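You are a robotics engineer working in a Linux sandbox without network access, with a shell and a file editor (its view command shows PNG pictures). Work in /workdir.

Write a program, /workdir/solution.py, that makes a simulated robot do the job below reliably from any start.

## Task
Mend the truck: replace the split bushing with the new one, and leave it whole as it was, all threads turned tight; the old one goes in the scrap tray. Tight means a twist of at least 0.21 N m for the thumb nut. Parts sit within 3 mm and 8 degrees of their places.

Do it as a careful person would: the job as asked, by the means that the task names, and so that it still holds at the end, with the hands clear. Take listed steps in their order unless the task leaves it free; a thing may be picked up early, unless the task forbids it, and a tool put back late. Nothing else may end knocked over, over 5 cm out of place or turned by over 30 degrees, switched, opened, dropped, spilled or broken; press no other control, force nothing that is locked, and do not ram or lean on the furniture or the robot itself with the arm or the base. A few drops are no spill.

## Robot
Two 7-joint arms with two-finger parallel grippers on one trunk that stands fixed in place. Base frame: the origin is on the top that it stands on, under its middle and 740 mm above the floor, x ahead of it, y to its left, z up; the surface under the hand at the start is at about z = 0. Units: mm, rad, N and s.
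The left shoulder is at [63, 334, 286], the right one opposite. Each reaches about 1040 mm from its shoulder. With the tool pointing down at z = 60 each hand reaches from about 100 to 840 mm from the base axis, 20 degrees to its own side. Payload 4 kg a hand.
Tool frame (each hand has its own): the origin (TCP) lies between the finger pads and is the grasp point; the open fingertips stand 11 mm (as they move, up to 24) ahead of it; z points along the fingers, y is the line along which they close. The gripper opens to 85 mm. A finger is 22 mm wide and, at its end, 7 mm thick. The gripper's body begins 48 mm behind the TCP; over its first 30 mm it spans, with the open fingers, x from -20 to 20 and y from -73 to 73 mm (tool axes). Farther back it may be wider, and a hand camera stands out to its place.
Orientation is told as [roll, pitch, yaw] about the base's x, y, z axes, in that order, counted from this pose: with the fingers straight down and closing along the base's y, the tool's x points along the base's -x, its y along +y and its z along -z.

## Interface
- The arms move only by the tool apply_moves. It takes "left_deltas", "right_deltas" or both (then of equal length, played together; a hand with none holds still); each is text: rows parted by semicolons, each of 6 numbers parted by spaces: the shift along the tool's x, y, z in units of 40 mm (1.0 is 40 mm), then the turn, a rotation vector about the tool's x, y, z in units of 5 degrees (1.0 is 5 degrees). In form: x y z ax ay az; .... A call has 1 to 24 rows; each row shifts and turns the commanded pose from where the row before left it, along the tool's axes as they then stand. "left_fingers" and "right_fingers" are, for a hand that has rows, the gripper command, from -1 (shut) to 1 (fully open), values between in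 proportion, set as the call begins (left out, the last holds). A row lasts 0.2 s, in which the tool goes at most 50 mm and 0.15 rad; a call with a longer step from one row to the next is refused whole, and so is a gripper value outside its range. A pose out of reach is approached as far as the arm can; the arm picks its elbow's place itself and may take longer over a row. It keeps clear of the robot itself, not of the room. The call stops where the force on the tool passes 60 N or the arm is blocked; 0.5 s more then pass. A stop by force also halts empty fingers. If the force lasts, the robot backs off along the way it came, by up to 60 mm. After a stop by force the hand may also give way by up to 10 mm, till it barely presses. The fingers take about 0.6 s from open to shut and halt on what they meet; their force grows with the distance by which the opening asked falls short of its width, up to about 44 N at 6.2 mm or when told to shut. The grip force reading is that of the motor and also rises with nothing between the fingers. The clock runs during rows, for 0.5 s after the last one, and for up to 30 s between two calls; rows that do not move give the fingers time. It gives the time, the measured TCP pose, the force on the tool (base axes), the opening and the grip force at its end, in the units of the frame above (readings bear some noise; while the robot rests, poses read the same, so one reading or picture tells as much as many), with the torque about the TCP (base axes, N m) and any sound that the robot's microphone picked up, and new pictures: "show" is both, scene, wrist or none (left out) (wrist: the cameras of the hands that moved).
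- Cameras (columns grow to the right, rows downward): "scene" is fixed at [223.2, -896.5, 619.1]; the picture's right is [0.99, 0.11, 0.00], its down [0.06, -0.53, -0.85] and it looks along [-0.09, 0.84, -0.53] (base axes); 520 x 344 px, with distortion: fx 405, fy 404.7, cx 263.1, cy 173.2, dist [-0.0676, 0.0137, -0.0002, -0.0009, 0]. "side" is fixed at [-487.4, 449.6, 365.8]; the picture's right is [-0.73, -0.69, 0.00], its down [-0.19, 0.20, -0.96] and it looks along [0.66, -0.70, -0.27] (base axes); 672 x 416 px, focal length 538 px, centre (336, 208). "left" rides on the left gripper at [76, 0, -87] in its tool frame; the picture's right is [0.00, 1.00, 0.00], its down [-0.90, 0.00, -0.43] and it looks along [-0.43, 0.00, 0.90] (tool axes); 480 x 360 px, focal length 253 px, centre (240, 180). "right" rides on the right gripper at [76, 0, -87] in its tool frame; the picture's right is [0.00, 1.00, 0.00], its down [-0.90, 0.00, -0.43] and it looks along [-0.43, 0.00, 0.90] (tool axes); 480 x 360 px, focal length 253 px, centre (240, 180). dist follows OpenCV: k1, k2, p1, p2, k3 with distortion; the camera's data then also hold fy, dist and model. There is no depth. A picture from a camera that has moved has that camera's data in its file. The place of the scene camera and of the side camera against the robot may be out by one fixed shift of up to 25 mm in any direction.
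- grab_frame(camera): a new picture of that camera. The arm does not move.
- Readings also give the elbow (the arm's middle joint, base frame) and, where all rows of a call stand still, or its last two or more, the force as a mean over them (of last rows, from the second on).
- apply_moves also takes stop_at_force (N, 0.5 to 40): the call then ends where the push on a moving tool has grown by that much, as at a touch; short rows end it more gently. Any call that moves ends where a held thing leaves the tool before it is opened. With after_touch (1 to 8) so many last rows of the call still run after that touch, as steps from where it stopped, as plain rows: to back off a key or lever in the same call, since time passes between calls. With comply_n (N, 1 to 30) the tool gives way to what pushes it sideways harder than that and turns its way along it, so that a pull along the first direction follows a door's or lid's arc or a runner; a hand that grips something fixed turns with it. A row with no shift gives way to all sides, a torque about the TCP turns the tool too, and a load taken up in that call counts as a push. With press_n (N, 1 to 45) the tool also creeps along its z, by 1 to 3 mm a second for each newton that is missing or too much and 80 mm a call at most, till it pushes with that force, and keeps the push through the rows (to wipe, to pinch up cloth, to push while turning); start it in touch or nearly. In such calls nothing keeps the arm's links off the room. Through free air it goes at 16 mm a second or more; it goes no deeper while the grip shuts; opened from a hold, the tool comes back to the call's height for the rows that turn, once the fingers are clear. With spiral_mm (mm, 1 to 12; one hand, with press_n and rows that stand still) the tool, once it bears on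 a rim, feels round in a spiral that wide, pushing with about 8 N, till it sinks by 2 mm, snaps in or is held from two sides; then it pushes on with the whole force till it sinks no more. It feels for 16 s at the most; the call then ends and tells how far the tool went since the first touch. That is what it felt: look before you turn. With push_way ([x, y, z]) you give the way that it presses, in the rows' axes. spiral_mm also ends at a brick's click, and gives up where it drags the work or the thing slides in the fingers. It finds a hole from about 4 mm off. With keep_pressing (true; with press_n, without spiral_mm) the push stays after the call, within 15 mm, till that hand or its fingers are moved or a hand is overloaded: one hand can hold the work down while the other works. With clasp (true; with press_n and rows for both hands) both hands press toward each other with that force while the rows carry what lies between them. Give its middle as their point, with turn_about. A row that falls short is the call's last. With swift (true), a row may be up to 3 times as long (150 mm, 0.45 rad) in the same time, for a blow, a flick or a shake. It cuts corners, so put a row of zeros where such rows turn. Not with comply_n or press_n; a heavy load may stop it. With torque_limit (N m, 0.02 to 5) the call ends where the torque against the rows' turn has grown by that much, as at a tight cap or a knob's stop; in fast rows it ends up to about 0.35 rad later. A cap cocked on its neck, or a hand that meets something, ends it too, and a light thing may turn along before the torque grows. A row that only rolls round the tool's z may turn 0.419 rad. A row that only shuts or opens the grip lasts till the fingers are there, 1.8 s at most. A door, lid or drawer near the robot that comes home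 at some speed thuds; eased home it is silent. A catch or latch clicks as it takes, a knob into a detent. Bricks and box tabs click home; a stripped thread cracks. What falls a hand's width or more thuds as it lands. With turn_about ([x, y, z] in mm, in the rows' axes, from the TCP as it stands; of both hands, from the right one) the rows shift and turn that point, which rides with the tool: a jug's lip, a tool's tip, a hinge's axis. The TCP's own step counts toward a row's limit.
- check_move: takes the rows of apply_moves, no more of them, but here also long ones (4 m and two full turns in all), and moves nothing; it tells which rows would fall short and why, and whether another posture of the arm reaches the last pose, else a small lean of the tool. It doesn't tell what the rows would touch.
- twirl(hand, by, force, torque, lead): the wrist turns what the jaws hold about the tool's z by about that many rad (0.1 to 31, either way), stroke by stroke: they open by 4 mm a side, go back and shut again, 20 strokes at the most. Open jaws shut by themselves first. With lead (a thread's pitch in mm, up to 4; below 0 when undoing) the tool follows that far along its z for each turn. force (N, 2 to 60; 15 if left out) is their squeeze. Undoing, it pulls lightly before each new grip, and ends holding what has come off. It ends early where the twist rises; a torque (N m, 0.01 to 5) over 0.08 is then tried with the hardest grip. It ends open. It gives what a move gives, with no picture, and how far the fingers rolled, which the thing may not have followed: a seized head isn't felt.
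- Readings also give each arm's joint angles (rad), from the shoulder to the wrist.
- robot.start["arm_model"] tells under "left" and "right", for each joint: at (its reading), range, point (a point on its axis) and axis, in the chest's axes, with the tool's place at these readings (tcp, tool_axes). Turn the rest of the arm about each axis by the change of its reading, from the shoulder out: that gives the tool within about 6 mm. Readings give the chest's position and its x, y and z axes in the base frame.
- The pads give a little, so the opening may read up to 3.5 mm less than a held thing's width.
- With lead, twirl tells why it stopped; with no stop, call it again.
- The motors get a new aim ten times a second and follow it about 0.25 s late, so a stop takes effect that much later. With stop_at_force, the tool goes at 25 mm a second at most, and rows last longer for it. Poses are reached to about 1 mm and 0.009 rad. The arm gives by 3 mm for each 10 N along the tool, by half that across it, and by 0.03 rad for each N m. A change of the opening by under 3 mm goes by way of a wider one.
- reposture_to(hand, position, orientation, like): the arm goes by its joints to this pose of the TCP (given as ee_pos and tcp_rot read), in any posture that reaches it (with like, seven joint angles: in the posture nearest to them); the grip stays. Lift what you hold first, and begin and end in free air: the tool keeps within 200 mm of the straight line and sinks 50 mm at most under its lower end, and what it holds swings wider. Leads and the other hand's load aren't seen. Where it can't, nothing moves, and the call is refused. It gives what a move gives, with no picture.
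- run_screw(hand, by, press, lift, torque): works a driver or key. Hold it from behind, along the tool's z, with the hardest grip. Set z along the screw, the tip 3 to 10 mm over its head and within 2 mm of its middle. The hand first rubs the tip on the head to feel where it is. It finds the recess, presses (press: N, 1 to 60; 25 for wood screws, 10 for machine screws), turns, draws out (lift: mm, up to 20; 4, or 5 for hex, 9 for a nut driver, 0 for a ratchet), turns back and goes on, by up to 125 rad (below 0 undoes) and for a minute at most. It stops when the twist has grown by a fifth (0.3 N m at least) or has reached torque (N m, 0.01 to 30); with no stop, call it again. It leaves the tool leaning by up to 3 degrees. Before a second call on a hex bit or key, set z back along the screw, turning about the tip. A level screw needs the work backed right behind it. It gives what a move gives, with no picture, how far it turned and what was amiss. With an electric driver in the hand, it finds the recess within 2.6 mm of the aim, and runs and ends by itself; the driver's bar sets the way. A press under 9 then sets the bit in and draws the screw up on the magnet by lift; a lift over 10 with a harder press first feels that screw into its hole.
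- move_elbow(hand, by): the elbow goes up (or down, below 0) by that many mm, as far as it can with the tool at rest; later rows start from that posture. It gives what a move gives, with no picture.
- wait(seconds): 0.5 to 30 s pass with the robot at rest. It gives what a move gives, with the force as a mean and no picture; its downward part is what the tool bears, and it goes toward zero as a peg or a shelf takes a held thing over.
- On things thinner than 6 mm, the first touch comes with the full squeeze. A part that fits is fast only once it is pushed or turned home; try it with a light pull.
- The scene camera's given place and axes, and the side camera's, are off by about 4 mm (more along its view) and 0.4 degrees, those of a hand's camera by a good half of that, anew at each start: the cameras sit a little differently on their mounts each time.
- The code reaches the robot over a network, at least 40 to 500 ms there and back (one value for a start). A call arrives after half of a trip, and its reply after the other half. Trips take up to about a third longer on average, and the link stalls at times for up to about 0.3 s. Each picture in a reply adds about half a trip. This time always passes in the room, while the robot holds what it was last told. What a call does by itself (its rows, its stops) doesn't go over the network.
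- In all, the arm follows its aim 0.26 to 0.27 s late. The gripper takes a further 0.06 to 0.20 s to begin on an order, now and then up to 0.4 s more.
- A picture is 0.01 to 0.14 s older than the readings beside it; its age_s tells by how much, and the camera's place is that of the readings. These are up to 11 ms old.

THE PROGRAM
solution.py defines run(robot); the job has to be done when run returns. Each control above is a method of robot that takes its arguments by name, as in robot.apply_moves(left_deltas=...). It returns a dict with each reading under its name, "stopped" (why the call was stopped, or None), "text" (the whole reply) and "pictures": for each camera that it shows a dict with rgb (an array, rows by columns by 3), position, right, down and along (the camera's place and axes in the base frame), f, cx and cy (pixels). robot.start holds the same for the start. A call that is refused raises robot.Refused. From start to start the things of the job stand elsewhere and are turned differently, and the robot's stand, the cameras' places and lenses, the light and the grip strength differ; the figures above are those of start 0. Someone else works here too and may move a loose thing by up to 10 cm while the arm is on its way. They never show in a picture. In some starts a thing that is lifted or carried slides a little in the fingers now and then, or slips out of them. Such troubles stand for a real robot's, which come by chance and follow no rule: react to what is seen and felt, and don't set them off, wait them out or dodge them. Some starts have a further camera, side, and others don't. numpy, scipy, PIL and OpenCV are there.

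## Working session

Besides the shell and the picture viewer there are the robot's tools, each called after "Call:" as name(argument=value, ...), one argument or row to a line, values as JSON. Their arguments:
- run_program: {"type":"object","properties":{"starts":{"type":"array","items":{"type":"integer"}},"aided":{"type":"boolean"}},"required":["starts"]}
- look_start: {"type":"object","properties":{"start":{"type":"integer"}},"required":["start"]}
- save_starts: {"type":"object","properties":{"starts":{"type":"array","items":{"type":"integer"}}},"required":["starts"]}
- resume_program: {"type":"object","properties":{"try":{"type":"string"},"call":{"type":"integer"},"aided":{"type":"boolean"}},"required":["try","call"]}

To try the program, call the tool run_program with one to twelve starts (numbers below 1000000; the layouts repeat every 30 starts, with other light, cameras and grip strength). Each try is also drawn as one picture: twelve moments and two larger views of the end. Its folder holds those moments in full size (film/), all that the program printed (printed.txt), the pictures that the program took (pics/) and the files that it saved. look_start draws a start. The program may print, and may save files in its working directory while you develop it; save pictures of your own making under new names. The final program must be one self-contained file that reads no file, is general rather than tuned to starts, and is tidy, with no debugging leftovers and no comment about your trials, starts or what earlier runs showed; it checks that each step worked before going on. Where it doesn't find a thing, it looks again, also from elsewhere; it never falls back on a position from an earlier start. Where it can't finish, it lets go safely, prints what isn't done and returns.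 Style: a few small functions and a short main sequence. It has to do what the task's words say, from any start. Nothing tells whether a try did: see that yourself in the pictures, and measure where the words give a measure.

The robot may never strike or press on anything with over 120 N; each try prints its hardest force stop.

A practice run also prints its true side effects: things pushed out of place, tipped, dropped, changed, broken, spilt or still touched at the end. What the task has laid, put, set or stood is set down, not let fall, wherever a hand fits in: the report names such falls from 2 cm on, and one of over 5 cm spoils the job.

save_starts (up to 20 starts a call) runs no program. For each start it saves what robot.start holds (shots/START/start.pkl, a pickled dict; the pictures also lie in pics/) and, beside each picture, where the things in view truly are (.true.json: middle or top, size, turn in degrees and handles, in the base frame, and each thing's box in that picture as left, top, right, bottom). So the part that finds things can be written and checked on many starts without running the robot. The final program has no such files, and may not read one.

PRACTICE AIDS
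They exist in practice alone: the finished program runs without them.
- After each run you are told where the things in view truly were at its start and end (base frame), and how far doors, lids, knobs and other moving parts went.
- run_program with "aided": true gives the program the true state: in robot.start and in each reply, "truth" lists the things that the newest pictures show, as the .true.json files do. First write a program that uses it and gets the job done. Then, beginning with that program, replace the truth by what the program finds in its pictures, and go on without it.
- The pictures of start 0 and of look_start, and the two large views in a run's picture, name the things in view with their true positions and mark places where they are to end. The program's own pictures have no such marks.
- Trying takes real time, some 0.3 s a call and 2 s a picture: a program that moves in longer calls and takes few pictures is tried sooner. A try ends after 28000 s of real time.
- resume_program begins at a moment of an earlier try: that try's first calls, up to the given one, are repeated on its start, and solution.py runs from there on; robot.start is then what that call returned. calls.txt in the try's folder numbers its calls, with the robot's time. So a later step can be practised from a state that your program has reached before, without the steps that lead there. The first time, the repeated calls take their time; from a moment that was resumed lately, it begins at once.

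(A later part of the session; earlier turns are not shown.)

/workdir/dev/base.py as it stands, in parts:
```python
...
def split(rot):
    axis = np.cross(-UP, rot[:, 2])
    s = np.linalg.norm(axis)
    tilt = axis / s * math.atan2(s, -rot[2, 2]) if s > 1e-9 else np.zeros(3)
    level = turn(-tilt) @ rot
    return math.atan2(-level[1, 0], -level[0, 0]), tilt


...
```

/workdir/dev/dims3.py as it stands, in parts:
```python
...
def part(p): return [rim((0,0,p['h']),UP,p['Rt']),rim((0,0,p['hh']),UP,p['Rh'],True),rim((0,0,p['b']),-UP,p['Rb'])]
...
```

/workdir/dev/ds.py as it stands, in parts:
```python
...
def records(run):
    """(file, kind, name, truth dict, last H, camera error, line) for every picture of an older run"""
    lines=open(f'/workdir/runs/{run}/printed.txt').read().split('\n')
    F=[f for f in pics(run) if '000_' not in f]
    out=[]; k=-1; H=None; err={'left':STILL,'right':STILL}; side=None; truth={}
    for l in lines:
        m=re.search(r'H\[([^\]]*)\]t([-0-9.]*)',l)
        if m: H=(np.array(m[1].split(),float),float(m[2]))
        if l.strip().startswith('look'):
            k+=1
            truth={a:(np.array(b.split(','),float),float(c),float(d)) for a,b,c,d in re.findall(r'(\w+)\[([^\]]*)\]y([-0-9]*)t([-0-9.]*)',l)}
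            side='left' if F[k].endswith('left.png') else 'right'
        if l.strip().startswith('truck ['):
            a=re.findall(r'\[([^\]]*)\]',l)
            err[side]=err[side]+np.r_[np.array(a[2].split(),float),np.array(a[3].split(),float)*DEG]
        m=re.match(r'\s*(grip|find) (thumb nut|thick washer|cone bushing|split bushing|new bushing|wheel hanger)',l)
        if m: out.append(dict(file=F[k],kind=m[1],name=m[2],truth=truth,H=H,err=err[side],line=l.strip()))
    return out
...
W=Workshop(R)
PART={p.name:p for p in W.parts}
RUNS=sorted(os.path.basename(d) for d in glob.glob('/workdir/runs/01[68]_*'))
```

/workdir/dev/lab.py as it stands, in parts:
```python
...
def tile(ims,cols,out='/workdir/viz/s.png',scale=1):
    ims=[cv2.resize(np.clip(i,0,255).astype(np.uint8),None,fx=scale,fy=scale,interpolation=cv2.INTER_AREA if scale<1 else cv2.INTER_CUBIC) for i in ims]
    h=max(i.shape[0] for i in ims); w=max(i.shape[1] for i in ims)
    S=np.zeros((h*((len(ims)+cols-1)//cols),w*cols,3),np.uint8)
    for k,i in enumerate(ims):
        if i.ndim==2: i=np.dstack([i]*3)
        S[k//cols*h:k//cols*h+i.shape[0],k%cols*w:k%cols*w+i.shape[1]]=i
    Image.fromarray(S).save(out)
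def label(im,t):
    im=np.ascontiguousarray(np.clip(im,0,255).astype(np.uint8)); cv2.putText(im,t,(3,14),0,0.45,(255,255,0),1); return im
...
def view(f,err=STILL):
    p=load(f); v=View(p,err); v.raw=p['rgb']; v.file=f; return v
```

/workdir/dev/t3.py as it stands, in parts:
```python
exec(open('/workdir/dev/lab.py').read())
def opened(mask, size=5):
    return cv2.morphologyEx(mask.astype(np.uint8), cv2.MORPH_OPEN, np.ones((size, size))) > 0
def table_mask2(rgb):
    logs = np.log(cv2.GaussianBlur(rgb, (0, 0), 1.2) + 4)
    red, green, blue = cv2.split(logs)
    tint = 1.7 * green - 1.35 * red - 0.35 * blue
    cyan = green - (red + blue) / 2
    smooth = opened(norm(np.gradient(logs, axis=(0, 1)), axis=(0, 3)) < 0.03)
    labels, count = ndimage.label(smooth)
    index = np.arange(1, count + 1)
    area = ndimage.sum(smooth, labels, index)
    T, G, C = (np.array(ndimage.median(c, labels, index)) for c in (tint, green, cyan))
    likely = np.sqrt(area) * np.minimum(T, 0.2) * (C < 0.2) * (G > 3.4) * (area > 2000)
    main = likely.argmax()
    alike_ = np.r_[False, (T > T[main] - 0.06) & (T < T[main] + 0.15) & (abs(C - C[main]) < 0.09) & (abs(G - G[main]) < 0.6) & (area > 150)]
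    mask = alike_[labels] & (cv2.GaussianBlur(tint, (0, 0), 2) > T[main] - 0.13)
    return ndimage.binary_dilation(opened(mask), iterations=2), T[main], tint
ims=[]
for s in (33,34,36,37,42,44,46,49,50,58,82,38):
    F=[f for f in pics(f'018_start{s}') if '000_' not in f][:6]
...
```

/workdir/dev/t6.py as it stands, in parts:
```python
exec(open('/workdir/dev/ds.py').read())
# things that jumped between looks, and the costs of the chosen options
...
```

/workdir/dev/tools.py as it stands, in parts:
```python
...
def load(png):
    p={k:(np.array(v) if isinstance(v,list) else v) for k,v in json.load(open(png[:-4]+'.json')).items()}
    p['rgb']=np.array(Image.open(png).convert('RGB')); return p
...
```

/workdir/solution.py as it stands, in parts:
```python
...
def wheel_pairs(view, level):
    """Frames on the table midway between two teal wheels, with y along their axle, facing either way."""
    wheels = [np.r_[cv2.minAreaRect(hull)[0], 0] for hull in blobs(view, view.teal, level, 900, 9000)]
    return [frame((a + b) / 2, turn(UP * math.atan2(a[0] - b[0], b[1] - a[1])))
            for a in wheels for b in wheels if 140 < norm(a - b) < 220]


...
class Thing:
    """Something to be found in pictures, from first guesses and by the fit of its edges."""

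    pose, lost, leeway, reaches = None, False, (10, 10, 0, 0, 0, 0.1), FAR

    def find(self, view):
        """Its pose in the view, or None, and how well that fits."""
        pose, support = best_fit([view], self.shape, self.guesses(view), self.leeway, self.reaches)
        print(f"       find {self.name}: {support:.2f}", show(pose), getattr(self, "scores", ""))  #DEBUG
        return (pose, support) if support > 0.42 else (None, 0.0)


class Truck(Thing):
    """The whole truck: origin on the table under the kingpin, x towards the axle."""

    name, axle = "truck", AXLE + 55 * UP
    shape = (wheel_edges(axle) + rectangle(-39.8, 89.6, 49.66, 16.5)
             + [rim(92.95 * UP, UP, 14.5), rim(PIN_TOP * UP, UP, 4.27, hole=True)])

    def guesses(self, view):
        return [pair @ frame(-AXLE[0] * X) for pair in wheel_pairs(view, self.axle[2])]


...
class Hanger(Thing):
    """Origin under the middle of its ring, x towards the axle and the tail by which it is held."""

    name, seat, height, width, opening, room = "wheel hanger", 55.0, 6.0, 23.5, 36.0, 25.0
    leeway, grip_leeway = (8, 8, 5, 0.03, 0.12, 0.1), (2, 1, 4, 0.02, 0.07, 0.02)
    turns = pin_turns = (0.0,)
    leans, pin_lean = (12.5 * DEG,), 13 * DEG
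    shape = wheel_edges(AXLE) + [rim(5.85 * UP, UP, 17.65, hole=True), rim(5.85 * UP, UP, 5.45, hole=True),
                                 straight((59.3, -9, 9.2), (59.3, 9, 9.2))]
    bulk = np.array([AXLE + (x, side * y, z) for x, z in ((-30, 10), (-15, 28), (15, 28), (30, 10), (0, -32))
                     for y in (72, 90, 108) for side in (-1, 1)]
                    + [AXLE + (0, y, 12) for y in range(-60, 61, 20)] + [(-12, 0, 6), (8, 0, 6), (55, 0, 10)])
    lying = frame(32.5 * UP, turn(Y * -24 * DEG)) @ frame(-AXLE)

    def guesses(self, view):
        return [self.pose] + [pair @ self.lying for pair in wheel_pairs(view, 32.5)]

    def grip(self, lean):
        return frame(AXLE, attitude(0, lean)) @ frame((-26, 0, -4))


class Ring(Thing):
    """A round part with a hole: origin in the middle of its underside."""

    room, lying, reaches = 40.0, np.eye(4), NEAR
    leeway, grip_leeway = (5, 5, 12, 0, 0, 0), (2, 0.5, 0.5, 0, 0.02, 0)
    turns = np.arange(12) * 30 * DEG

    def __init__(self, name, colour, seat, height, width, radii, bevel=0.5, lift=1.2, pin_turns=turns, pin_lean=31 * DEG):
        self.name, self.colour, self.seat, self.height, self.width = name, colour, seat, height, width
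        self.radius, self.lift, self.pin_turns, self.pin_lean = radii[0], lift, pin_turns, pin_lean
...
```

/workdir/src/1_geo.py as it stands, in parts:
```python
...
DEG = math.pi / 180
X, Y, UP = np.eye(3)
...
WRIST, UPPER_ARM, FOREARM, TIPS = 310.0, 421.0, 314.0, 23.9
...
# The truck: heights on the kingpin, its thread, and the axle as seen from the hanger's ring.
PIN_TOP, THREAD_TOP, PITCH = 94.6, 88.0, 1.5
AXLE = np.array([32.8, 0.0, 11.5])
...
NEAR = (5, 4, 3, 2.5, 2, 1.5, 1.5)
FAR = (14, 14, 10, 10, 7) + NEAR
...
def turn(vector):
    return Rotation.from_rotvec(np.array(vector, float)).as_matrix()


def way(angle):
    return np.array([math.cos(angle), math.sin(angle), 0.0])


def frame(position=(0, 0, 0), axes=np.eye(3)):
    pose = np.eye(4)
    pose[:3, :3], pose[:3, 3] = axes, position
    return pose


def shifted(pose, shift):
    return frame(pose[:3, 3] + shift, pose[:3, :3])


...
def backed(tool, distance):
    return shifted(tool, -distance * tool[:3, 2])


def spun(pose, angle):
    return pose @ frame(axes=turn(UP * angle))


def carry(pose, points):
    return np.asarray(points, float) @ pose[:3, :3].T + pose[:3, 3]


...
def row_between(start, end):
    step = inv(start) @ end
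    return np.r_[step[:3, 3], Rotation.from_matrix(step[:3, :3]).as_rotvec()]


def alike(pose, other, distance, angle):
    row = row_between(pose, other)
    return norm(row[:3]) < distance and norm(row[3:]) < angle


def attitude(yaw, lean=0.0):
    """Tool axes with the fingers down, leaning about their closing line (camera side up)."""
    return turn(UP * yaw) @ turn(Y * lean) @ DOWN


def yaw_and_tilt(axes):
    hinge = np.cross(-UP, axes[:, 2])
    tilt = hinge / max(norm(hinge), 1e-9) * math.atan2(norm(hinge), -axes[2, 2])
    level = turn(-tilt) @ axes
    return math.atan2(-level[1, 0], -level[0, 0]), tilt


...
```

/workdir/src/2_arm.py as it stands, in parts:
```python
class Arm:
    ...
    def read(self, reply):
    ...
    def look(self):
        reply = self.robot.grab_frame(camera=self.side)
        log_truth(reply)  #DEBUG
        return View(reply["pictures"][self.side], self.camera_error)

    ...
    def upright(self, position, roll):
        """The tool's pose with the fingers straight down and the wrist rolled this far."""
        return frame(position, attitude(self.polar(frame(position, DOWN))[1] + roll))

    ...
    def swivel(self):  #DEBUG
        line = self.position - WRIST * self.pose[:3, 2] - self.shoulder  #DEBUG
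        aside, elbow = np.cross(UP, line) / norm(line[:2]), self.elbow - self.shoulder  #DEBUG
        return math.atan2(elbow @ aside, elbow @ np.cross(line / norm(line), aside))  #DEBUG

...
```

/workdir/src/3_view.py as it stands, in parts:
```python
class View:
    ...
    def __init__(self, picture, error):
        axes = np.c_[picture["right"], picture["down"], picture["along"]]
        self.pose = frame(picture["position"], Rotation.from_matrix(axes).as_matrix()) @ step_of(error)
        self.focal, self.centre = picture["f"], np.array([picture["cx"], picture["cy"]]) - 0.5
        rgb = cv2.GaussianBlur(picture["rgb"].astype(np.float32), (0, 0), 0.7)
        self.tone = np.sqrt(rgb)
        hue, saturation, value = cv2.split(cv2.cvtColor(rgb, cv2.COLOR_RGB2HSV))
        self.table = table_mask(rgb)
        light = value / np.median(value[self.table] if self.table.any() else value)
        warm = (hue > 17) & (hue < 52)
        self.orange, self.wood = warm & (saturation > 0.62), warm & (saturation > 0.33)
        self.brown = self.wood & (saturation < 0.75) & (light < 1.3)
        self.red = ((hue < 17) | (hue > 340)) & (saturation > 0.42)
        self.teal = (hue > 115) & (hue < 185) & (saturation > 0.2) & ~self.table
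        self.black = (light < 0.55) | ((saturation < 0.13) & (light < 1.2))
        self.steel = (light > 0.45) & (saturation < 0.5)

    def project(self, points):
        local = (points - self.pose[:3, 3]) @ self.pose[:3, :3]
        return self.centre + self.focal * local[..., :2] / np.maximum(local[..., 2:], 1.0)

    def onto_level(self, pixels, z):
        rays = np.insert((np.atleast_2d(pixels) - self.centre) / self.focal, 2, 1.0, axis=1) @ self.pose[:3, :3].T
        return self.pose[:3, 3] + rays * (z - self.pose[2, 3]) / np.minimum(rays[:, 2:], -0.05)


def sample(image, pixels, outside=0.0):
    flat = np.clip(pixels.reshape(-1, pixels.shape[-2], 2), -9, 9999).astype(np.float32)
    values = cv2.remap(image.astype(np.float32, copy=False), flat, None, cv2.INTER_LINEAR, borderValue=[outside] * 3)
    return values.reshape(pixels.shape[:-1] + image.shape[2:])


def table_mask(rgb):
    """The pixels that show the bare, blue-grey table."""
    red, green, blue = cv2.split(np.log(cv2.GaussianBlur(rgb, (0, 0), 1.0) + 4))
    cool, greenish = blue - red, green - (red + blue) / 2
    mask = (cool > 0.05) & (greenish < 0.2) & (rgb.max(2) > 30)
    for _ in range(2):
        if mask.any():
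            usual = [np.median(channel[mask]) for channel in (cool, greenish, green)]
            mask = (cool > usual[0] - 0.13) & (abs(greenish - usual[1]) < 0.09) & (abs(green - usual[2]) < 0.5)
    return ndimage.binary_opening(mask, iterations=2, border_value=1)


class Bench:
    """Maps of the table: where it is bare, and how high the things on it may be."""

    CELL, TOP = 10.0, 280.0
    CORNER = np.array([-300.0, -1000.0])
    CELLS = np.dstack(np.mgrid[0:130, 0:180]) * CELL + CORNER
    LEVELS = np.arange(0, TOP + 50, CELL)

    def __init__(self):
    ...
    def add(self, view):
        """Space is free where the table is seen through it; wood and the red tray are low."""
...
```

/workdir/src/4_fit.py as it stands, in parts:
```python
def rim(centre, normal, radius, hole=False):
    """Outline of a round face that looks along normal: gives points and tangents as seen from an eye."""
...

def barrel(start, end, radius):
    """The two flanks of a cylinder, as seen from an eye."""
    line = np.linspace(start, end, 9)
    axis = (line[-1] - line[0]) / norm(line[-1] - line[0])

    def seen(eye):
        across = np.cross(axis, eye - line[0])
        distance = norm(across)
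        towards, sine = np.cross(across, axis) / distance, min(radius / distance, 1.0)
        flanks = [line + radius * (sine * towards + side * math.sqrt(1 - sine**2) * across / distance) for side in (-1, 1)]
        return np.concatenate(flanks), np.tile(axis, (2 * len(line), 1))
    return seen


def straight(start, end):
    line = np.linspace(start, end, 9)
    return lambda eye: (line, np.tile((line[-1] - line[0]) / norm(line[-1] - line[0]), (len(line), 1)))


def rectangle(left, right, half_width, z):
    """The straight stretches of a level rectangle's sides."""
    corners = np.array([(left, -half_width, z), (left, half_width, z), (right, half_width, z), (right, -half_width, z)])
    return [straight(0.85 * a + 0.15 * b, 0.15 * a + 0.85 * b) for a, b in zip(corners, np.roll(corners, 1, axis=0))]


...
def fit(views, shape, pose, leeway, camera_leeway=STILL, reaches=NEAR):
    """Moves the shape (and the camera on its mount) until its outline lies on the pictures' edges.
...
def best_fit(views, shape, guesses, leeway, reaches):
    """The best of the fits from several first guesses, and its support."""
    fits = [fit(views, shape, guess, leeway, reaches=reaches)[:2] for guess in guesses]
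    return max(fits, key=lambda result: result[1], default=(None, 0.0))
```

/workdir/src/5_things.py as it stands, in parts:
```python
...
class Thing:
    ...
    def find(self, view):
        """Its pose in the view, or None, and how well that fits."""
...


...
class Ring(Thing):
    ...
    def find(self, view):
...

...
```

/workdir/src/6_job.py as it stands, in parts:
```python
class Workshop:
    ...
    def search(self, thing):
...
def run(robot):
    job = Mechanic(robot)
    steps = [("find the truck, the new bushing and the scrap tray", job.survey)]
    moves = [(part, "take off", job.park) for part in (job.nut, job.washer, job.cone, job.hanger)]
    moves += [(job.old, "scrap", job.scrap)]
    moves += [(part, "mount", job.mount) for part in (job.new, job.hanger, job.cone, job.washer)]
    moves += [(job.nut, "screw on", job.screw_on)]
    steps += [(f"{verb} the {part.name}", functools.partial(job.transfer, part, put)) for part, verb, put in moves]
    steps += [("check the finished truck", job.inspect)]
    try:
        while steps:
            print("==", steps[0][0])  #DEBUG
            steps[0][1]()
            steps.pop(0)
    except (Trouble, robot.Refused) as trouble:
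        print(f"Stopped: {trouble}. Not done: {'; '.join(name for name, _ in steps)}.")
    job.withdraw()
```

```bash
cd /workdir && cp -r src src_018 && cat > src/0_debug.py <<'EOF'
import builtins, json, sys
import numpy as np
np.set_printoptions(suppress=True, precision=2, linewidth=250)
LOG = sys.stdout if "dev/" in sys.argv[0] else open("log.txt", "w")
LOOKS = None
def log(*a):
    builtins.print(*a, file=LOG, flush=True)
def print(*a):
    log("!!", *a)
    if LOG is not sys.stdout: builtins.print(*a)
def log_move(a, n):
    r = a.reply
    extra = [l[:130] for l in r["text"].split("\n") if l and not l.startswith(("left_", "right_", "chest", "time", "left joints allow", "right joints allow", "truth"))]
    yaw, tilt = yaw_and_tilt(a.pose[:3, :3])
    f = sys._getframe(2); names = []
    while f and len(names) < 2 and f.f_code.co_name != "run":
        if f.f_code.co_name not in ("<genexpr>", "move", "play", "go", "<lambda>", "feel"): names.append(f.f_code.co_name)
        f = f.f_back
    log(f"{r['time']:6.1f} {'<'.join(names):20s} {a.side[0]}{n:3d} {a.position} e{(a.position - a.aim[:3, 3]).round(1)} y{yaw / DEG:.1f} t{np.linalg.norm(tilt) / DEG:.1f} F{a.force.round(1)} Tz{a.torque[2]} w{a.width} sw{a.swivel() / DEG:.0f} j{[round(x / DEG) for x in a.joints]}", in_hand(a), extra or "")
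def show(p):
    return None if p is None else f"{p[:3, 3].round(1)} {Rotation.from_matrix(p[:3, :3]).as_euler('xyz', True).round(1)}"
def log_truth(arm, reply):
    global LOOKS
    LOOKS = LOOKS or open("looks.jsonl", "w")
    LOOKS.write(json.dumps(dict(side=arm.side, truth=reply.get("truth", []), err=list(arm.camera_error), pose=arm.pose.tolist(), load=arm.load and arm.load.name,
                                held=None if arm.held is None else arm.held.tolist(), caller=sys._getframe(2).f_code.co_name), default=str) + "\n"); LOOKS.flush()
    t = [f"{t['name'].split()[-1 if 'bush' not in t['name'] else 0]}{[round(x) for x in t['centre']]}y{t['yaw']:.0f}t{t['tilt']}" for t in reply.get("truth", []) if any(k in t["name"] for k in ("bushing", "nut", "washer", "hanger"))]
    log(f"       look", " ".join(t))
def in_hand(a):
    for t in a.reply.get("truth", []):
        if a.load and t["name"] == a.load.name:
            return f"H{carry(inv(a.pose), t['centre']).round(1)}t{t['tilt']}"
    return ""
EOF
python3 - <<'EOF'
import re
p='/workdir/src/3_view.py'; s=open(p).read()
a=s.index('def table_mask'); b=s.index('class Bench')
s=s[:a]+'''def opened(mask, size=5):
    return cv2.morphologyEx(mask.astype(np.uint8), cv2.MORPH_OPEN, np.ones((size, size))) > 0


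def table_mask(rgb):
    """The pixels that show the bare table: smooth patches that are more blue-green than the floor."""
    logs = np.log(cv2.GaussianBlur(rgb, (0, 0), 1.2) + 4)
    channels = logs @ np.array([(-1.35, 1.7, -0.35), (-0.5, 1, -0.5), (0, 1, 0)]).T
    labels, count = ndimage.label(opened(norm(np.gradient(logs, axis=(0, 1)), axis=(0, 3)) < 0.03))
    index = np.arange(1, max(count, 1) + 1)
    area = ndimage.sum(labels > 0, labels, index)
    tint, green, light = (np.array(ndimage.median(channel, labels, index)) for channel in cv2.split(channels))
    main = (tint + 1.0 * ((area > 0.15 * area.max()) & (green < 0.2) & (light > 3.4))).argmax()
    like_main = (tint > tint[main] - 0.06) & (abs(green - green[main]) < 0.09) & (abs(light - light[main]) < 0.6)
    mask = np.r_[False, like_main & (area > 150)][labels] & (channels[..., 0] > tint[main] - 0.15)
    return ndimage.binary_dilation(opened(mask), iterations=2)


'''+s[b:]
s=s.replace('''        self.black = (light < 0.55) | ((saturation < 0.13) & (light < 1.2))
''','''        self.black = (light < 0.55) | ((saturation < 0.45) & (light < 1.3) & ~self.table)
''')
open(p,'w').write(s)
EOF
sed -i 's/^\( *\)print(\(.*\)#DEBUG$/\1log(\2#DEBUG/' src/[1-6]*.py && sed -i 's/log_truth(reply)/log_truth(self, reply)/' src/2_arm.py && cat > dev/t7.py <<'EOF'
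exec(open('/workdir/dev/ds.py').read())
ims=[]
import builtins
for run in RUNS:
    for r in records(run):
        t=r['truth'].get('nut')
        if r['kind']=='find' and r['name']=='thumb nut' and t is not None and t[0][2]<40:
            v=view(r['file'],r['err']); px=v.project(t[0])
            if (px>25).all() and (px<[455,335]).all():
                c=np.clip(px.astype(int),30,[450,330]); sl=np.s_[c[1]-30:c[1]+30,c[0]-30:c[0]+30]
                pose,sup=W.nut.find(v)
                ims.append(label(cv2.resize(np.r_[v.raw[sl]*1.5,np.dstack([v.black[sl],v.table[sl],v.table[sl]*0])*200.],None,fx=1.5,fy=1.5),f'{sup:.2f}'))
tile(ims,14)
EOF
python3 dev/t7.py | cut -c1-150
```

```text
       find thumb nut: 0.95 [  19.5 -180.7    0.6] [0. 0. 0.] [0.8]
       find thumb nut: 0.86 [  18.  -182.3   -5.9] [0. 0. 0.] [0.73]
       find thumb nut: 0.79 [  18.1 -181.7    0.5] [0. 0. 0.] [0.68]
       find thumb nut: 0.94 [ 300.1 -200.5    1.8] [0. 0. 0.] [0.8]
       find thumb nut: 0.89 [ 300.8 -201.5   -0.3] [0. 0. 0.] [0.85]
       find thumb nut: 0.77 [ 241.  -140.2   -1.7] [0. 0. 0.] [0.69]
       find thumb nut: 0.94 [ 539.5 -480.4   -0.8] [0. 0. 0.] [0.88]
       find thumb nut: 0.84 [ 260.2 -500.2   -0.8] [0. 0. 0.] [0.67]
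       find thumb nut: 0.90 [ 259.9 -499.9    0.1] [0. 0. 0.] [0.7]
       find thumb nut: 0.86 [ 459.9 -461.7    3.5] [0. 0. 0.] [0.83]
       find thumb nut: 0.89 [ 238.4 -500.8    0.3] [0. 0. 0.] [0.86]
       find thumb nut: 0.81 [ 240.6 -499.6    4.5] [0. 0. 0.] [0.82]
       find thumb nut: 0.89 [ 561.1 -502.6   -0.9] [0. 0. 0.] [0.77]
       find thumb nut: 0.84 [ 399.7 -623.6   -4.7] [0. 0. 0.] [0.76]
       find thumb nut: 0.69 [ 400.7 -621.3   -2.7] [0. 0. 0.] [0.67]
       find thumb nut: 0.85 [ 279.6 -499.2   -2.7] [0. 0. 0.] [0.71]
       find thumb nut: 0.85 [ 279.6 -499.6   -5.6] [0. 0. 0.] [0.73]
       find thumb nut: 0.87 [ 280.9 -498.1   -0.2] [0. 0. 0.] [0.87]
       find thumb nut: 0.57 [ 311.  -311.7   -0.1] [0. 0. 0.] [0.35, 0.34]
       find thumb nut: 0.92 [  18.9 -180.4    0.6] [0. 0. 0.] [0.75]
       find thumb nut: 0.89 [  19.9 -180.7    1.9] [0. 0. 0.] [0.82]
       find thumb nut: 0.92 [  19.3 -182.6   -4.4] [0. 0. 0.] [0.67]
       find thumb nut: 0.85 [  19.5 -183.2    2.5] [0. 0. 0.] [0.84]
       find thumb nut: 0.90 [ 279.6 -300.5    0.1] [0. 0. 0.] [0.78]
       find thumb nut: 0.92 [  19.  -160.5    0.3] [0. 0. 0.] [0.79]
       find thumb nut: 0.86 [  19.  -160.4    0.3] [0. 0. 0.] [0.68]
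```

View /workdir/viz/s.png

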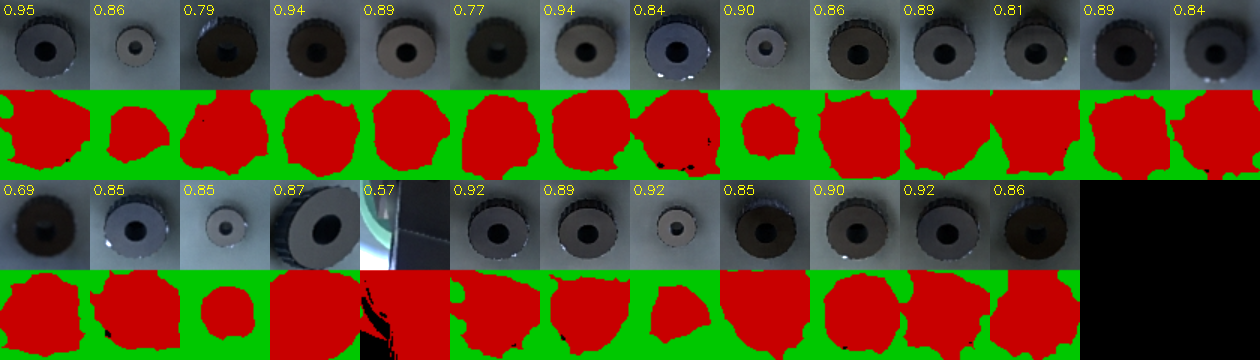

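```bash
cd /workdir && python3 - <<'EOF'
p='/workdir/src/4_fit.py'; s=open(p).read()
a=s.index('def barrel'); b=s.index('def straight')
s=s[:a]+'''def barrel(start, end, radius, end_radius=None):
    """The two flanks of a cylinder or a slim cone, as seen from an eye."""
    line, radii = np.linspace(start, end, 9), np.linspace(radius, end_radius or radius, 9)[:, None]
    axis = (line[-1] - line[0]) / norm(line[-1] - line[0])

    def seen(eye):
        across = np.cross(axis, eye - line[0])
        distance = norm(across)
        if distance < 2 * radius:
            return np.zeros((2, 0, 3))
        towards, sine = np.cross(across, axis) / distance, radius / distance
        flanks = [line + radii * (sine * towards + side * math.sqrt(1 - sine**2) * across / distance) for side in (-1, 1)]
        return np.concatenate(flanks), np.tile(axis, (2 * len(line), 1))
    return seen


'''+s[b:]
open(p,'w').write(s)
EOF
cat > src/5_things.py <<'EOF'


def blobs(view, mask, level, least, most):
    """Boxes (middle, size, angle) on that level round a mask's patches with an area in this range (mm2)."""
    labels, count = ndimage.label(opened(mask))
    patches = [view.onto_level(np.argwhere(labels == i + 1)[:, ::-1], level)[:, :2] for i in range(count)]
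    hulls = [cv2.convexHull(patch.astype(np.float32)) for patch in patches]
    return [cv2.minAreaRect(hull) for hull in hulls if least < cv2.contourArea(hull) < most]


def ring_faces(view, mask, plane, radius, half):
    """Places on a plane, within half pixels of its origin, that show a rim, a hole and this colour between."""
    step = 0.9 * norm(plane[:3, 3] - view.pose[:3, 3]) / view.focal
    grid = np.insert(np.dstack(np.mgrid[-half:half + 1, -half:half + 1]) * step, 2, 0, axis=2)
    pixels = view.project(carry(plane, grid))
    down, across = np.gradient(sample(view.tone, pixels), axis=(0, 1))
    slopes = down + 1j * across
    edges = (slopes**2).sum(2) / ((abs(slopes) ** 2).sum(2) + 0.2**2)
    span = int(radius / step) + 4
    spokes = np.dot(np.dstack(np.mgrid[-span:span + 1, -span:span + 1]), (step, 1j * step))
    outer, inner = (np.exp(-((abs(spokes) - size) / step) ** 2) for size in (radius, HOLE))
    rims = (0.6 * outer / outer.sum() + 0.4 * inner / inner.sum()) * np.exp(-2j * np.angle(spokes))
    face = (abs(spokes) > HOLE + 1) & (abs(spokes) < radius - 1)
    coloured = fftconvolve(sample(mask, pixels), face / face.sum(), "same")
    score = fftconvolve(edges, rims, "same").real * np.minimum(coloured / 0.7, 1)
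    peaks = (score == ndimage.maximum_filter(score, span)) & (score > FACE)
    SCORES.append(np.sort(score[peaks])[::-1].round(2).tolist() or round(float(score.max()), 2))  #DEBUG
    return list(carry(plane, grid[peaks][np.argsort(-score[peaks])[:4]]))


SCORES = []  #DEBUG
FACE = 0.45


def wheel_pairs(view, level):
    """Frames on the table midway between two teal wheels, with y along their axle, facing either way."""
    wheels = [np.r_[box[0], 0] for box in blobs(view, view.teal, level, 900, 9000)]
    return [frame((a + b) / 2, turn(UP * math.atan2(a[0] - b[0], b[1] - a[1])))
            for a in wheels for b in wheels if 140 < norm(a - b) < 220]


def wheel_edges(middle):
    edges = []
    for out in (Y, -Y):
        edges += [barrel(middle + 80 * out, middle + 104 * out, 32.5), barrel(middle + 67 * out, middle + 70 * out, 10.4),
                  rim(middle + 70.7 * out, -out, 28.7, hole=True), rim(middle + 108.8 * out, out, 31.3)]
    return edges


class Thing:
    """Something to be found in pictures, from first guesses and by the fit of its edges."""

    pose, eye, lost, tumbles = None, None, False, 0
    leeway, least_support = (10, 10, 0, 0, 0, 0.1), 0.42

    def find(self, view, taken):
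        """Its likeliest pose in the view, and how well that fits."""
        return best_fit([view], self.shape, self.guesses(view), self.leeway, FAR)

    def spot(self, views, taken):
        """Notes where it is, if one of the views shows it; other things are known to be at the taken places."""
        results = [(*self.find(view, taken), view) for view in views]
        log(f"       find {self.name}:", [round(r[1], 2) for r in results], show(max(results, key=lambda r: r[1])[0]) if results else "", SCORES); SCORES.clear()  #DEBUG
        pose, support, view = max(results, key=lambda result: result[1], default=(None, 0.0, None))
        if support > self.least_support:
            self.pose, self.eye, self.lost = pose, view.pose[:3, 3], False
        return support > self.least_support


class Truck(Thing):
    """The whole truck: origin on the table under the kingpin, x towards the axle."""

    name, axle = "truck", AXLE + 55 * UP
    shape = (wheel_edges(axle) + rectangle(-39.8, 89.6, 49.66, 16.5)
             + [rim(92.95 * UP, UP, 14.5), rim(PIN_TOP * UP, UP, 4.27, hole=True)])

    def guesses(self, view):
        return [pair @ frame(-AXLE[0] * X) for pair in wheel_pairs(view, self.axle[2])]


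class Tray(Thing):
    name, floor = "scrap tray", 4.0
    shape = rectangle(-55, 55, 45, 28)

    def guesses(self, view):
        return [frame((*middle, 0), turn(UP * (angle + 90 * (size[1] > size[0])) * DEG))
                for middle, size, angle in blobs(view, view.red, 28, 5000, 16000)]

    def holds(self, part):
        return (abs(carry(inv(self.pose), part.pose[:3, 3])) < (52, 42, 25)).all()


class Hanger(Thing):
    """Origin under the middle of its ring, x towards the axle and the tail by which it is held."""

    name, seat, stop, width, opening, room = "wheel hanger", 55.0, 55.0, 23.5, 36.0, 25.0
    leeway, lean = (8, 8, 5, 0.03, 0.12, 0.1), 12.5 * DEG
    pin_turns, pin_lean = (0.0,), 13 * DEG
    shape = wheel_edges(AXLE) + [rim(5.85 * UP, UP, 17.65, hole=True), rim(5.85 * UP, UP, 5.45, hole=True),
                                 straight((59.3, -9, 9.2), (59.3, 9, 9.2))]
    bulk = np.array([AXLE + (x, side * y, z) for x, z in ((-30, 10), (-15, 28), (15, 28), (30, 10), (0, -32))
                     for y in (72, 90, 108) for side in (-1, 1)]
                    + [AXLE + (0, y, 12) for y in range(-60, 61, 20)] + [(-12, 0, 6), (8, 0, 6), (55, 0, 10)])
    lying = frame(32.5 * UP, turn(Y * -24 * DEG)) @ frame(-AXLE)
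    held = inv(frame(AXLE, attitude(0, lean)) @ frame((-26, 0, -4)))
    clear = staticmethod(backed)

    def guesses(self, view):
        return [self.pose] + [pair @ self.lying for pair in wheel_pairs(view, 32.5)]

    def grips(self):
        """The ways to hold it: the tool's lean, the turns about its axis, and its pose in the tool."""
        return [(self.lean, self.pin_turns, self.held)]

    def in_hand(self, view, expected):
        """Its pose in the fingers, or None if it has slid there."""
        pose, support, _ = fit([view], self.shape, expected, (5, 1, 5, 0.02, 0.12, 0.02), reaches=FAR)
        log(f"       grip {self.name} {support:.2f} {row_between(expected, pose)}")  #DEBUG
        return pose if support > 0.45 and alike(pose, expected, 4.5, 7 * DEG) else None


class Ring(Thing):
    """A round part with a hole: origin in the middle of its underside."""

    room, opening, least_support = 40.0, 42.0, 0.58
    turns = np.arange(12) * 30 * DEG

    def __init__(self, name, colour, seat, height, width, radii, bevel=0.5, lift=1.2, pin_turns=turns, pin_lean=31 * DEG):
        self.name, self.colour, self.seat, self.stop, self.height, self.width = name, colour, seat, seat, height, width
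        self.radii, self.lift, self.pin_turns, self.pin_lean = radii, lift, pin_turns, pin_lean
        self.tapered = radii[0] < radii[1]
        top, foot = (height - bevel) * UP, (bevel - 0.3) * UP
        self.shape = [rim(top, UP, radii[0]), rim((height - 0.2) * UP, UP, HOLE, hole=True),
                      rim(foot, -UP, radii[1]), rim(0.2 * UP, -UP, HOLE, hole=True),
                      barrel(foot + UP, top - UP, width / 2, radii[0] if self.tapered else None)]
        self.bulk = np.array([(x, y, z) for x in (-9, 9) for y in (-9, 9) for z in (0, height)])
        self.rests = [np.eye(4), frame(width / 2 * UP, turn(Y * math.pi / 2)) @ frame(-height / 2 * UP),
                      frame(height * UP, turn(Y * math.pi))]

    @property
    def tumbles(self):
        """By how many quarter turns it lies off upright."""
        return round(1 - self.pose[2, 2])

    @property
    def lying(self):
        """How to set it down: upright, or on its side as the first step from upside down."""
        return self.rests[self.tumbles // 2]

    @property
    def level(self):
        return (self.pose @ inv(self.rests[self.tumbles]))[2, 3]

    @staticmethod
    def clear(tool, distance):
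        return shifted(tool, distance * UP)

    def flat_guesses(self, view):
        faces = zip(self.radii, self.rests[::2] if self.tapered else self.rests[:1])
        return [frame(place - self.height * UP) @ rest for radius, rest in faces for level in (0, 14) for place in
                ring_faces(view, getattr(view, self.colour), frame(view.onto_level(view.centre, level + self.height)[0]), radius, 300)]

    def side_guesses(self, view):
        boxes = blobs(view, getattr(view, self.colour), self.width / 2, 200, 1000) if self.height > 10 else []
        return [frame((*box[0], 0), turn(UP * yaw)) @ self.rests[1]
                for box in boxes for yaw in self.turns[:12 if self.tapered else 6]]

    def find(self, view, taken):
        for guesses, leeway in ((self.flat_guesses, (5, 5, 12, 0, 0, 0)), (self.side_guesses, (3, 6, 6, 0.3, 0, 0))):
            free = [pose for pose in guesses(view) if all(norm(pose[:2, 3] - place[:2]) > 14 for place in taken)]
            near = [pose for pose in free if self.pose is not None and norm((pose - self.pose)[:2, 3]) < 25]
            pose, support = best_fit([view], self.shape, near or free, leeway, NEAR)
            if support > self.least_support:
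                break
        return pose, support

    def spot(self, views, taken):
        seen = super().spot(views, taken)
        if seen and self.level < 5:
            self.bring_to(0.0)
        return seen

    def bring_to(self, level):
        """Corrects the pose along the line of sight, so that it rests on this level."""
        line = self.pose[:3, 3] + self.height * self.pose[:3, 2] - self.eye
        self.pose = shifted(self.pose, line / line[2] * (level - self.level))

    def grip(self, lean):
        """The tool's pose with the fingertips just above what the part rests on."""
        return backed(frame((self.lift + 11 * abs(math.sin(lean))) * UP, attitude(0, lean)), TIPS)

    def grips(self):
        """The ways to hold it: the tool's lean, the turns about its axis, and its pose in the tool."""
        if self.tumbles:
            turns = self.turns if self.tumbles == 2 else [0.0]
            return [(lean, turns, inv(spun(np.eye(4), spin) @ self.grip(lean)) @ self.rests[self.tumbles])
                    for lean, spin in ((60 * DEG, 0), (-30 * DEG, math.pi))]
        return [(lean, self.turns, inv(self.grip(lean))) for lean in np.array([0, 5, -5, 10, -10, 20, -20, 30, -30]) * DEG
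                if self.lift + 11 * abs(math.sin(lean)) < self.height - 3]

    def in_hand(self, view, expected):
        """Its pose in the fingers, or None if it has slid there."""
        top = expected @ frame(self.height * UP)
        faces = ring_faces(view, np.ones(view.table.shape), top, self.radii[0], 65)
        log(f"       grip {self.name}", [carry(inv(top), f).round(1)[:2] for f in faces], SCORES); SCORES.clear()  #DEBUG
        if not faces or norm(faces[0] - top[:3, 3]) > 3.2:
            return None
        return fit([view], self.shape, shifted(expected, faces[0] - top[:3, 3]), (1, 0.5, 0.3, 0, 0.02, 0), reaches=NEAR[2:])[0]
EOF
sed -i 's/^PIN_TOP, THREAD_TOP, PITCH = 94.6, 88.0, 1.5/PIN_TOP, THREAD_TOP, PITCH, HOLE = 94.6, 88.0, 1.5, 4.85/' src/1_geo.py
cat > dev/t8.py <<'EOF'
exec(open('/workdir/dev/ds.py').read())
KEY={'thumb nut':'nut','thick washer':'washer','cone bushing':'cone','split bushing':'split','new bushing':'new'}
L=[]; log=lambda *a: L.append(' '.join(map(str,a)))
for run in RUNS:
    for r in records(run):
        if r['kind']!='grip' or r['name'] not in KEY: continue
        t=r['truth'].get(KEY[r['name']])
        if t is None or t[2]>9 or t[0][2]<90: continue
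        v=view(r['file'],r['err']); part=PART[r['name']]
        yaw=math.atan2(*(v.pose[:2,3]-t[0][:2])[::-1])
        e=frame(t[0]-part.height/2*UP,turn(UP*yaw))
        p=part.in_hand(v,e)
        print(run[-2:],r['file'][-13:-9],'t',t[2],L[-1].strip(),None if p is None else row_between(e,p)[:3].round(1))
EOF
python3 dev/t8.py | cut -c1-150
```

```text
(no output)
```

```bash
cd /workdir && sed -i 's/^        print(/        builtins.print(/' dev/t8.py && echo 'print=builtins.print' >> dev/lab.py && python3 dev/t8.py | cut -c1-150
```

```text
31 /230 t 0.0 grip new bushing [array([0.9, 0.4])] [[0.6]] [ 0.9  0.5 -0. ]
31 /280 t 0.0 grip cone bushing [array([1.8, 0.4])] [[0.58]] [ 1.2  0.3 -0. ]
31 /304 t 1.0 grip thick washer [array([ 1.4, -0.5])] [[0.64]] [ 0.8 -0.5 -0. ]
31 /314 t 1.0 grip thick washer [array([1.4, 0. ])] [[0.64]] [ 1.1 -0.  -0.1]
31 /322 t 1.0 grip thick washer [array([ 1.4, -0.9])] [[0.69]] [ 1.  -0.9 -0. ]
31 /349 t 0.0 grip thumb nut [array([0.9, 0.4])] [[0.74]] [ 0.5  0.3 -0.1]
53 378_ t 0.0 grip new bushing [array([ 0.5, -0.9])] [[0.81]] [ 0.2 -0.9 -0. ]
53 430_ t 1.0 grip cone bushing [array([-0. , -0.9])] [[0.59]] [-0.2 -1.1 -0. ]
53 451_ t 0.0 grip thick washer [array([-0.,  0.])] [[0.58]] [-0.2 -0.1  0. ]
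53 472_ t 0.0 grip thumb nut [array([-0.5,  0. ])] [[0.66]] [-0.6 -0.2  0. ]
37 240_ t 0.0 grip new bushing [array([ 0.4, -0.4])] [[0.76]] [ 0.7 -0.6  0. ]
37 306_ t 7.0 grip cone bushing [array([0.5, 1.4])] [[0.6]] [ 0.4  1.5 -0. ]
37 314_ t 4.0 grip cone bushing [array([0.9, 1.4])] [[0.56]] [ 0.8  1.3 -0. ]
37 323_ t 4.0 grip cone bushing [array([0.5, 0.5])] [[0.52]] [0.1 0.4 0. ]
37 331_ t 1.0 grip cone bushing [array([0.9, 0. ])] [[0.49]] [0.5 0.2 0. ]
38 225_ t 0.0 grip new bushing [array([0. , 0.4])] [[0.71]] [-0.4  0.7 -0.1]
38 284_ t 1.0 grip cone bushing [array([-0. ,  0.4])] [[0.57]] [-0.5  0.2 -0. ]
38 308_ t 0.0 grip thick washer [array([0., 0.])] [[0.59]] [-0.1 -0.  -0. ]
38 331_ t 0.0 grip thumb nut [array([0.4, 0.4])] [[0.73]] [-0.1  0.4  0.1]
44 312_ t 3.0 grip new bushing [array([1.3, 0.9])] [[0.65]] [ 1.1  1.  -0. ]
44 368_ t 3.0 grip new bushing [array([0.4, 0.4])] [[0.67]] [-0.   0.4 -0. ]
44 422_ t 2.0 grip new bushing [array([1.3, 0. ])] [[0.67]] [ 0.9  0.2 -0. ]
44 467_ t 3.0 grip new bushing [array([1.7, 0.4])] [[0.63]] [1.5 0.  0. ]
44 516_ t 3.0 grip new bushing [array([1.7, 0.4])] [[0.63]] [1.4 0.2 0. ]
44 560_ t 3.0 grip new bushing [array([1.7, 0.4])] [[0.65]] [ 1.3  0.5 -0. ]
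46 403_ t 0.0 grip new bushing [array([0.8, 0. ])] [[0.7]] [ 0.3 -0.2 -0.1]
46 452_ t 1.0 grip cone bushing [array([0., 0.])] [[0.58]] [-0.4 -0.2 -0. ]
46 474_ t 0.0 grip thick washer [array([2.3, 0.5])] [[0.59]] [1.6 0.4 0.1]
46 498_ t 0.0 grip thumb nut [array([0.4, 0.9])] [[0.76]] [ 0.2  0.6 -0.1]
49 311_ t 0.0 grip new bushing [array([-0.4,  0.4])] [[0.73]] [-0.5  0.7  0. ]
49 380_ t 0.0 grip cone bushing [array([1.3, 0. ])] [[0.69]] [ 1.2  0.3 -0.1]
49 401_ t 0.0 grip thick washer [array([ 0.5, -0.9])] [[0.7]] [ 0.  -0.8 -0. ]
50 /229 t 0.0 grip new bushing [array([0., 0.])] [[0.71]] [ 0.1  0.  -0. ]
50 /287 t 1.0 grip cone bushing [array([0. , 0.5])] [[0.58]] [-0.1  0.3 -0. ]
50 /311 t 0.0 grip thick washer [array([ 1. , -0.5])] [[0.67]] [ 0.7 -0.5 -0. ]
50 /355 t 1.0 grip thumb nut [array([-0.5, -0. ])] [[0.85]] [-0.9 -0.1 -0.1]
82 /223 t 1.0 grip new bushing [array([0.4, 0. ])] [[0.69]] [-0.  -0.1 -0.1]
82 /269 t 1.0 grip cone bushing [array([1.7, 0.4])] [[0.54]] [1.3 0.4 0. ]
82 /290 t 0.0 grip thick washer [array([ 1.3, -0.9])] [[0.64]] [ 1.2 -1.   0.1]
82 /311 t 0.0 grip thumb nut [array([ 0. , -0.4])] [[0.79]] [-0.5 -0.4 -0. ]
```

```bash
cd /workdir && python3 - <<'EOF'
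p='/workdir/src/5_things.py'; s=open(p).read()
s=s.replace('def ring_faces(view, mask, plane, radius, half):','def ring_faces(view, mask, plane, radius, half, least):')
s=s.replace('(score > FACE)','(score > least)').replace('FACE = 0.45\n','')
s=s.replace('radius, 300)]','radius, 300, 0.47)]').replace('self.radii[0], 65)','self.radii[0], 65, 0.3)')
open(p,'w').write(s)
EOF
cat > dev/t9.py <<'EOF'
exec(open('/workdir/dev/ds.py').read())
KEY={'thumb nut':'nut','thick washer':'washer','cone bushing':'cone','split bushing':'split','new bushing':'new'}
L=[]; log=lambda *a: L.append(' '.join(map(str,a)))
seen=set(); good={}
t0=time.time()
for run in RUNS[int(sys.argv[1])::2]:
    for r in records(run):
        if r['kind']!='find' or r['name'] not in KEY or (r['file'],r['name']) in seen: continue
        seen.add((r['file'],r['name']))
        t=r['truth'].get(KEY[r['name']])
        v=view(r['file'],r['err']); part=PART[r['name']]; part.pose=None
        taken=[x[0] for k,x in r['truth'].items() if k!=KEY[r['name']] and k!='hanger']
        ok=part.spot([v],taken)
        c=carry(part.pose,part.height/2*UP) if ok else None
        if ok and t is not None and norm(c[:2]-t[0][:2])<5 and part.tumbles==0:
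            good.setdefault(r['name'],[]).append((float(re.search(r'\[(?:np.float64\()?([0-9.]+)',L[-1])[1]),*(c-t[0])))
        else:
            px=None if t is None else v.project(t[0])
            vis=t is not None and t[0][2]<40 and (px>15).all() and (px<[465,345]).all()
            if ok or vis: print('BAD' if ok else 'MISS',run[-2:],r['file'][-13:-4],t and t[0],px,L[-1].strip())
for k,g in good.items():
    g=np.array(g); print(k,len(g),'support',g[:,0].min(),np.median(g[:,0]),'err sd',g[:,1:].std(0),'max',abs(g[:,1:]).max(0))
print(len(seen),time.time()-t0)
EOF
(python3 dev/t9.py 0 > /tmp/a.txt 2>&1 & python3 dev/t9.py 1 > /tmp/b.txt 2>&1; wait); cat /tmp/a.txt /tmp/b.txt | sed 's/np.float64//g' | cut -c1-210
```

```text
src:673: UserWarning: Gimbal lock detected. Setting third angle to zero since it is not possible to uniquely determine all angles.
BAD 53 361_right [  94. -214.   12.] [240.23 171.18] find split bushing: [np.float32(0.87)] [  89.8 -216.1    0.6] [0. 0. 0.] [[0.95], [0.76]]
BAD 36 177_right [ 276. -360.   68.] [237.89 149.18] find cone bushing: [np.float32(0.69)] [ 278.3 -374.3   12.3] [-33.1  90.    0. ] [0.31, 0.34, 0.38, 0.44]
BAD 36 183_right [ 276. -360.   68.] [201.5  170.62] find cone bushing: [np.float32(0.71)] [ 272.8 -375.6   12.9] [-131.8   90.     0. ] [0.2, 0.2, 0.21, 0.25]
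BAD 36 190_right [ 276. -360.   68.] [213.23 151.6 ] find cone bushing: [np.float32(0.66)] [ 260.4 -365.1   29.6] [180.   0. 180.] [0.37, 0.39, 0.43, [0.48]]
BAD 36 200_right [ 276. -360.   68.] [258.36 153.88] find cone bushing: [np.float32(0.63)] [ 282.7 -376.2   12.4] [-54.4  90.    0. ] [0.27, 0.27, 0.31, 0.36]
BAD 36 245_right [ 276. -360.   68.] [476.81 188.36] find cone bushing: [np.float32(0.72)] [ 319.6 -405.7   12.9] [-146.2   90.     0. ] [0.35, 0.37, 0.43, 0.44]
MISS 38 036_right [ 671. -582.   18.] [ 29.91 313.54] find new bushing: [0.0] None [0.03, 0.02]
BAD 38 208_right [  98. -210.   12.] [236.67 171.35] find split bushing: [np.float32(0.99)] [  96.2 -210.8    3.1] [0. 0. 0.] [[0.92], [0.73]]
BAD 44 209_right [  97. -213.   12.] [242.85 175.91] find split bushing: [np.float32(0.97)] [  98.  -214.3    3.8] [0. 0. 0.] [[0.86], [0.69]]
MISS 49 465_right [ 281. -499.    8.] [312.85 305.65] find thumb nut: [np.float32(0.47)] [  32.1 -199.6   14.6] [-119.3   90.     0. ] [0.35, 0.36]
MISS 58 /161_left [-1064.  -479.  -728.] [177.53 292.18] find cone bushing: [0.0] None [0.01, 0.01, 0.01, 0.01]
MISS 58 /165_left [-1057.  -547.  -729.] [183.59 276.04] find cone bushing: [0.0] None [0.04, 0.04, 0.03, 0.03]
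MISS 58 /170_left [-1057.  -547.  -729.] [187.67 258.61] find cone bushing: [0.0] None [0.06, 0.05, 0.04, 0.04]
MISS 58 /173_left [-1057.  -547.  -729.] [447.99 148.78] find cone bushing: [0.0] None [0.43, 0.42, 0.37, 0.36]
new bushing 10 support 0.0 0.0 err sd [0.6  0.75 0.59] max [1.49 1.24 2.22]
thumb nut 16 support 0.0 0.0 err sd [0.75 1.38 4.15] max [ 2.49  4.19 12.51]
thick washer 12 support 0.0 0.0 err sd [0.44 0.48 0.  ] max [0.75 0.87 0.  ]
cone bushing 15 support 0.0 0.0 err sd [0.55 0.76 0.  ] max [1.4  1.27 0.  ]
split bushing 2 support 0.0 61.75 err sd [0.25 1.34 0.  ] max [1.05 3.5  4.5 ]
89 32.181925773620605
src:673: UserWarning: Gimbal lock detected. Setting third angle to zero since it is not possible to uniquely determine all angles.
BAD 82 /023_left [ 211. -436.   18.] [358.98 219.22] find new bushing: [np.float32(0.94)] [ 210.9 -444.3   -0.3] [0. 0. 0.] [[0.9], [0.89]]
MISS 46 043_right [ 569. -433.   18.] [ 54.73 290.06] find new bushing: [np.float32(0.54)] [ 575.4 -449.3   12.4] [-88.2  90.    0. ] [0.12, 0.11]
MISS 82 /041_left [ 211. -436.   18.] [ 92.63 312.07] find new bushing: [np.float32(0.52)] [ 171.6 -120.    12.8] [-84.1  90.    0. ] [0.21, 0.19]
thumb nut 10 support 0.0 0.0 err sd [0.36 0.35 0.  ] max [0.85 0.62 0.  ]
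thick washer 8 support 0.0 0.0 err sd [0.29 0.31 0.  ] max [0.84 0.88 0.  ]
cone bushing 9 support 0.0 0.0 err sd [0.52 0.58 0.  ] max [0.93 1.29 0.  ]
split bushing 5 support 0.0 0.0 err sd [1.56 2.7  0.  ] max [3.36 3.62 4.5 ]
new bushing 6 support 0.0 0.0 err sd [0.62 0.28 0.95] max [1.49 0.45 2.54]
42 13.546107769012451
```

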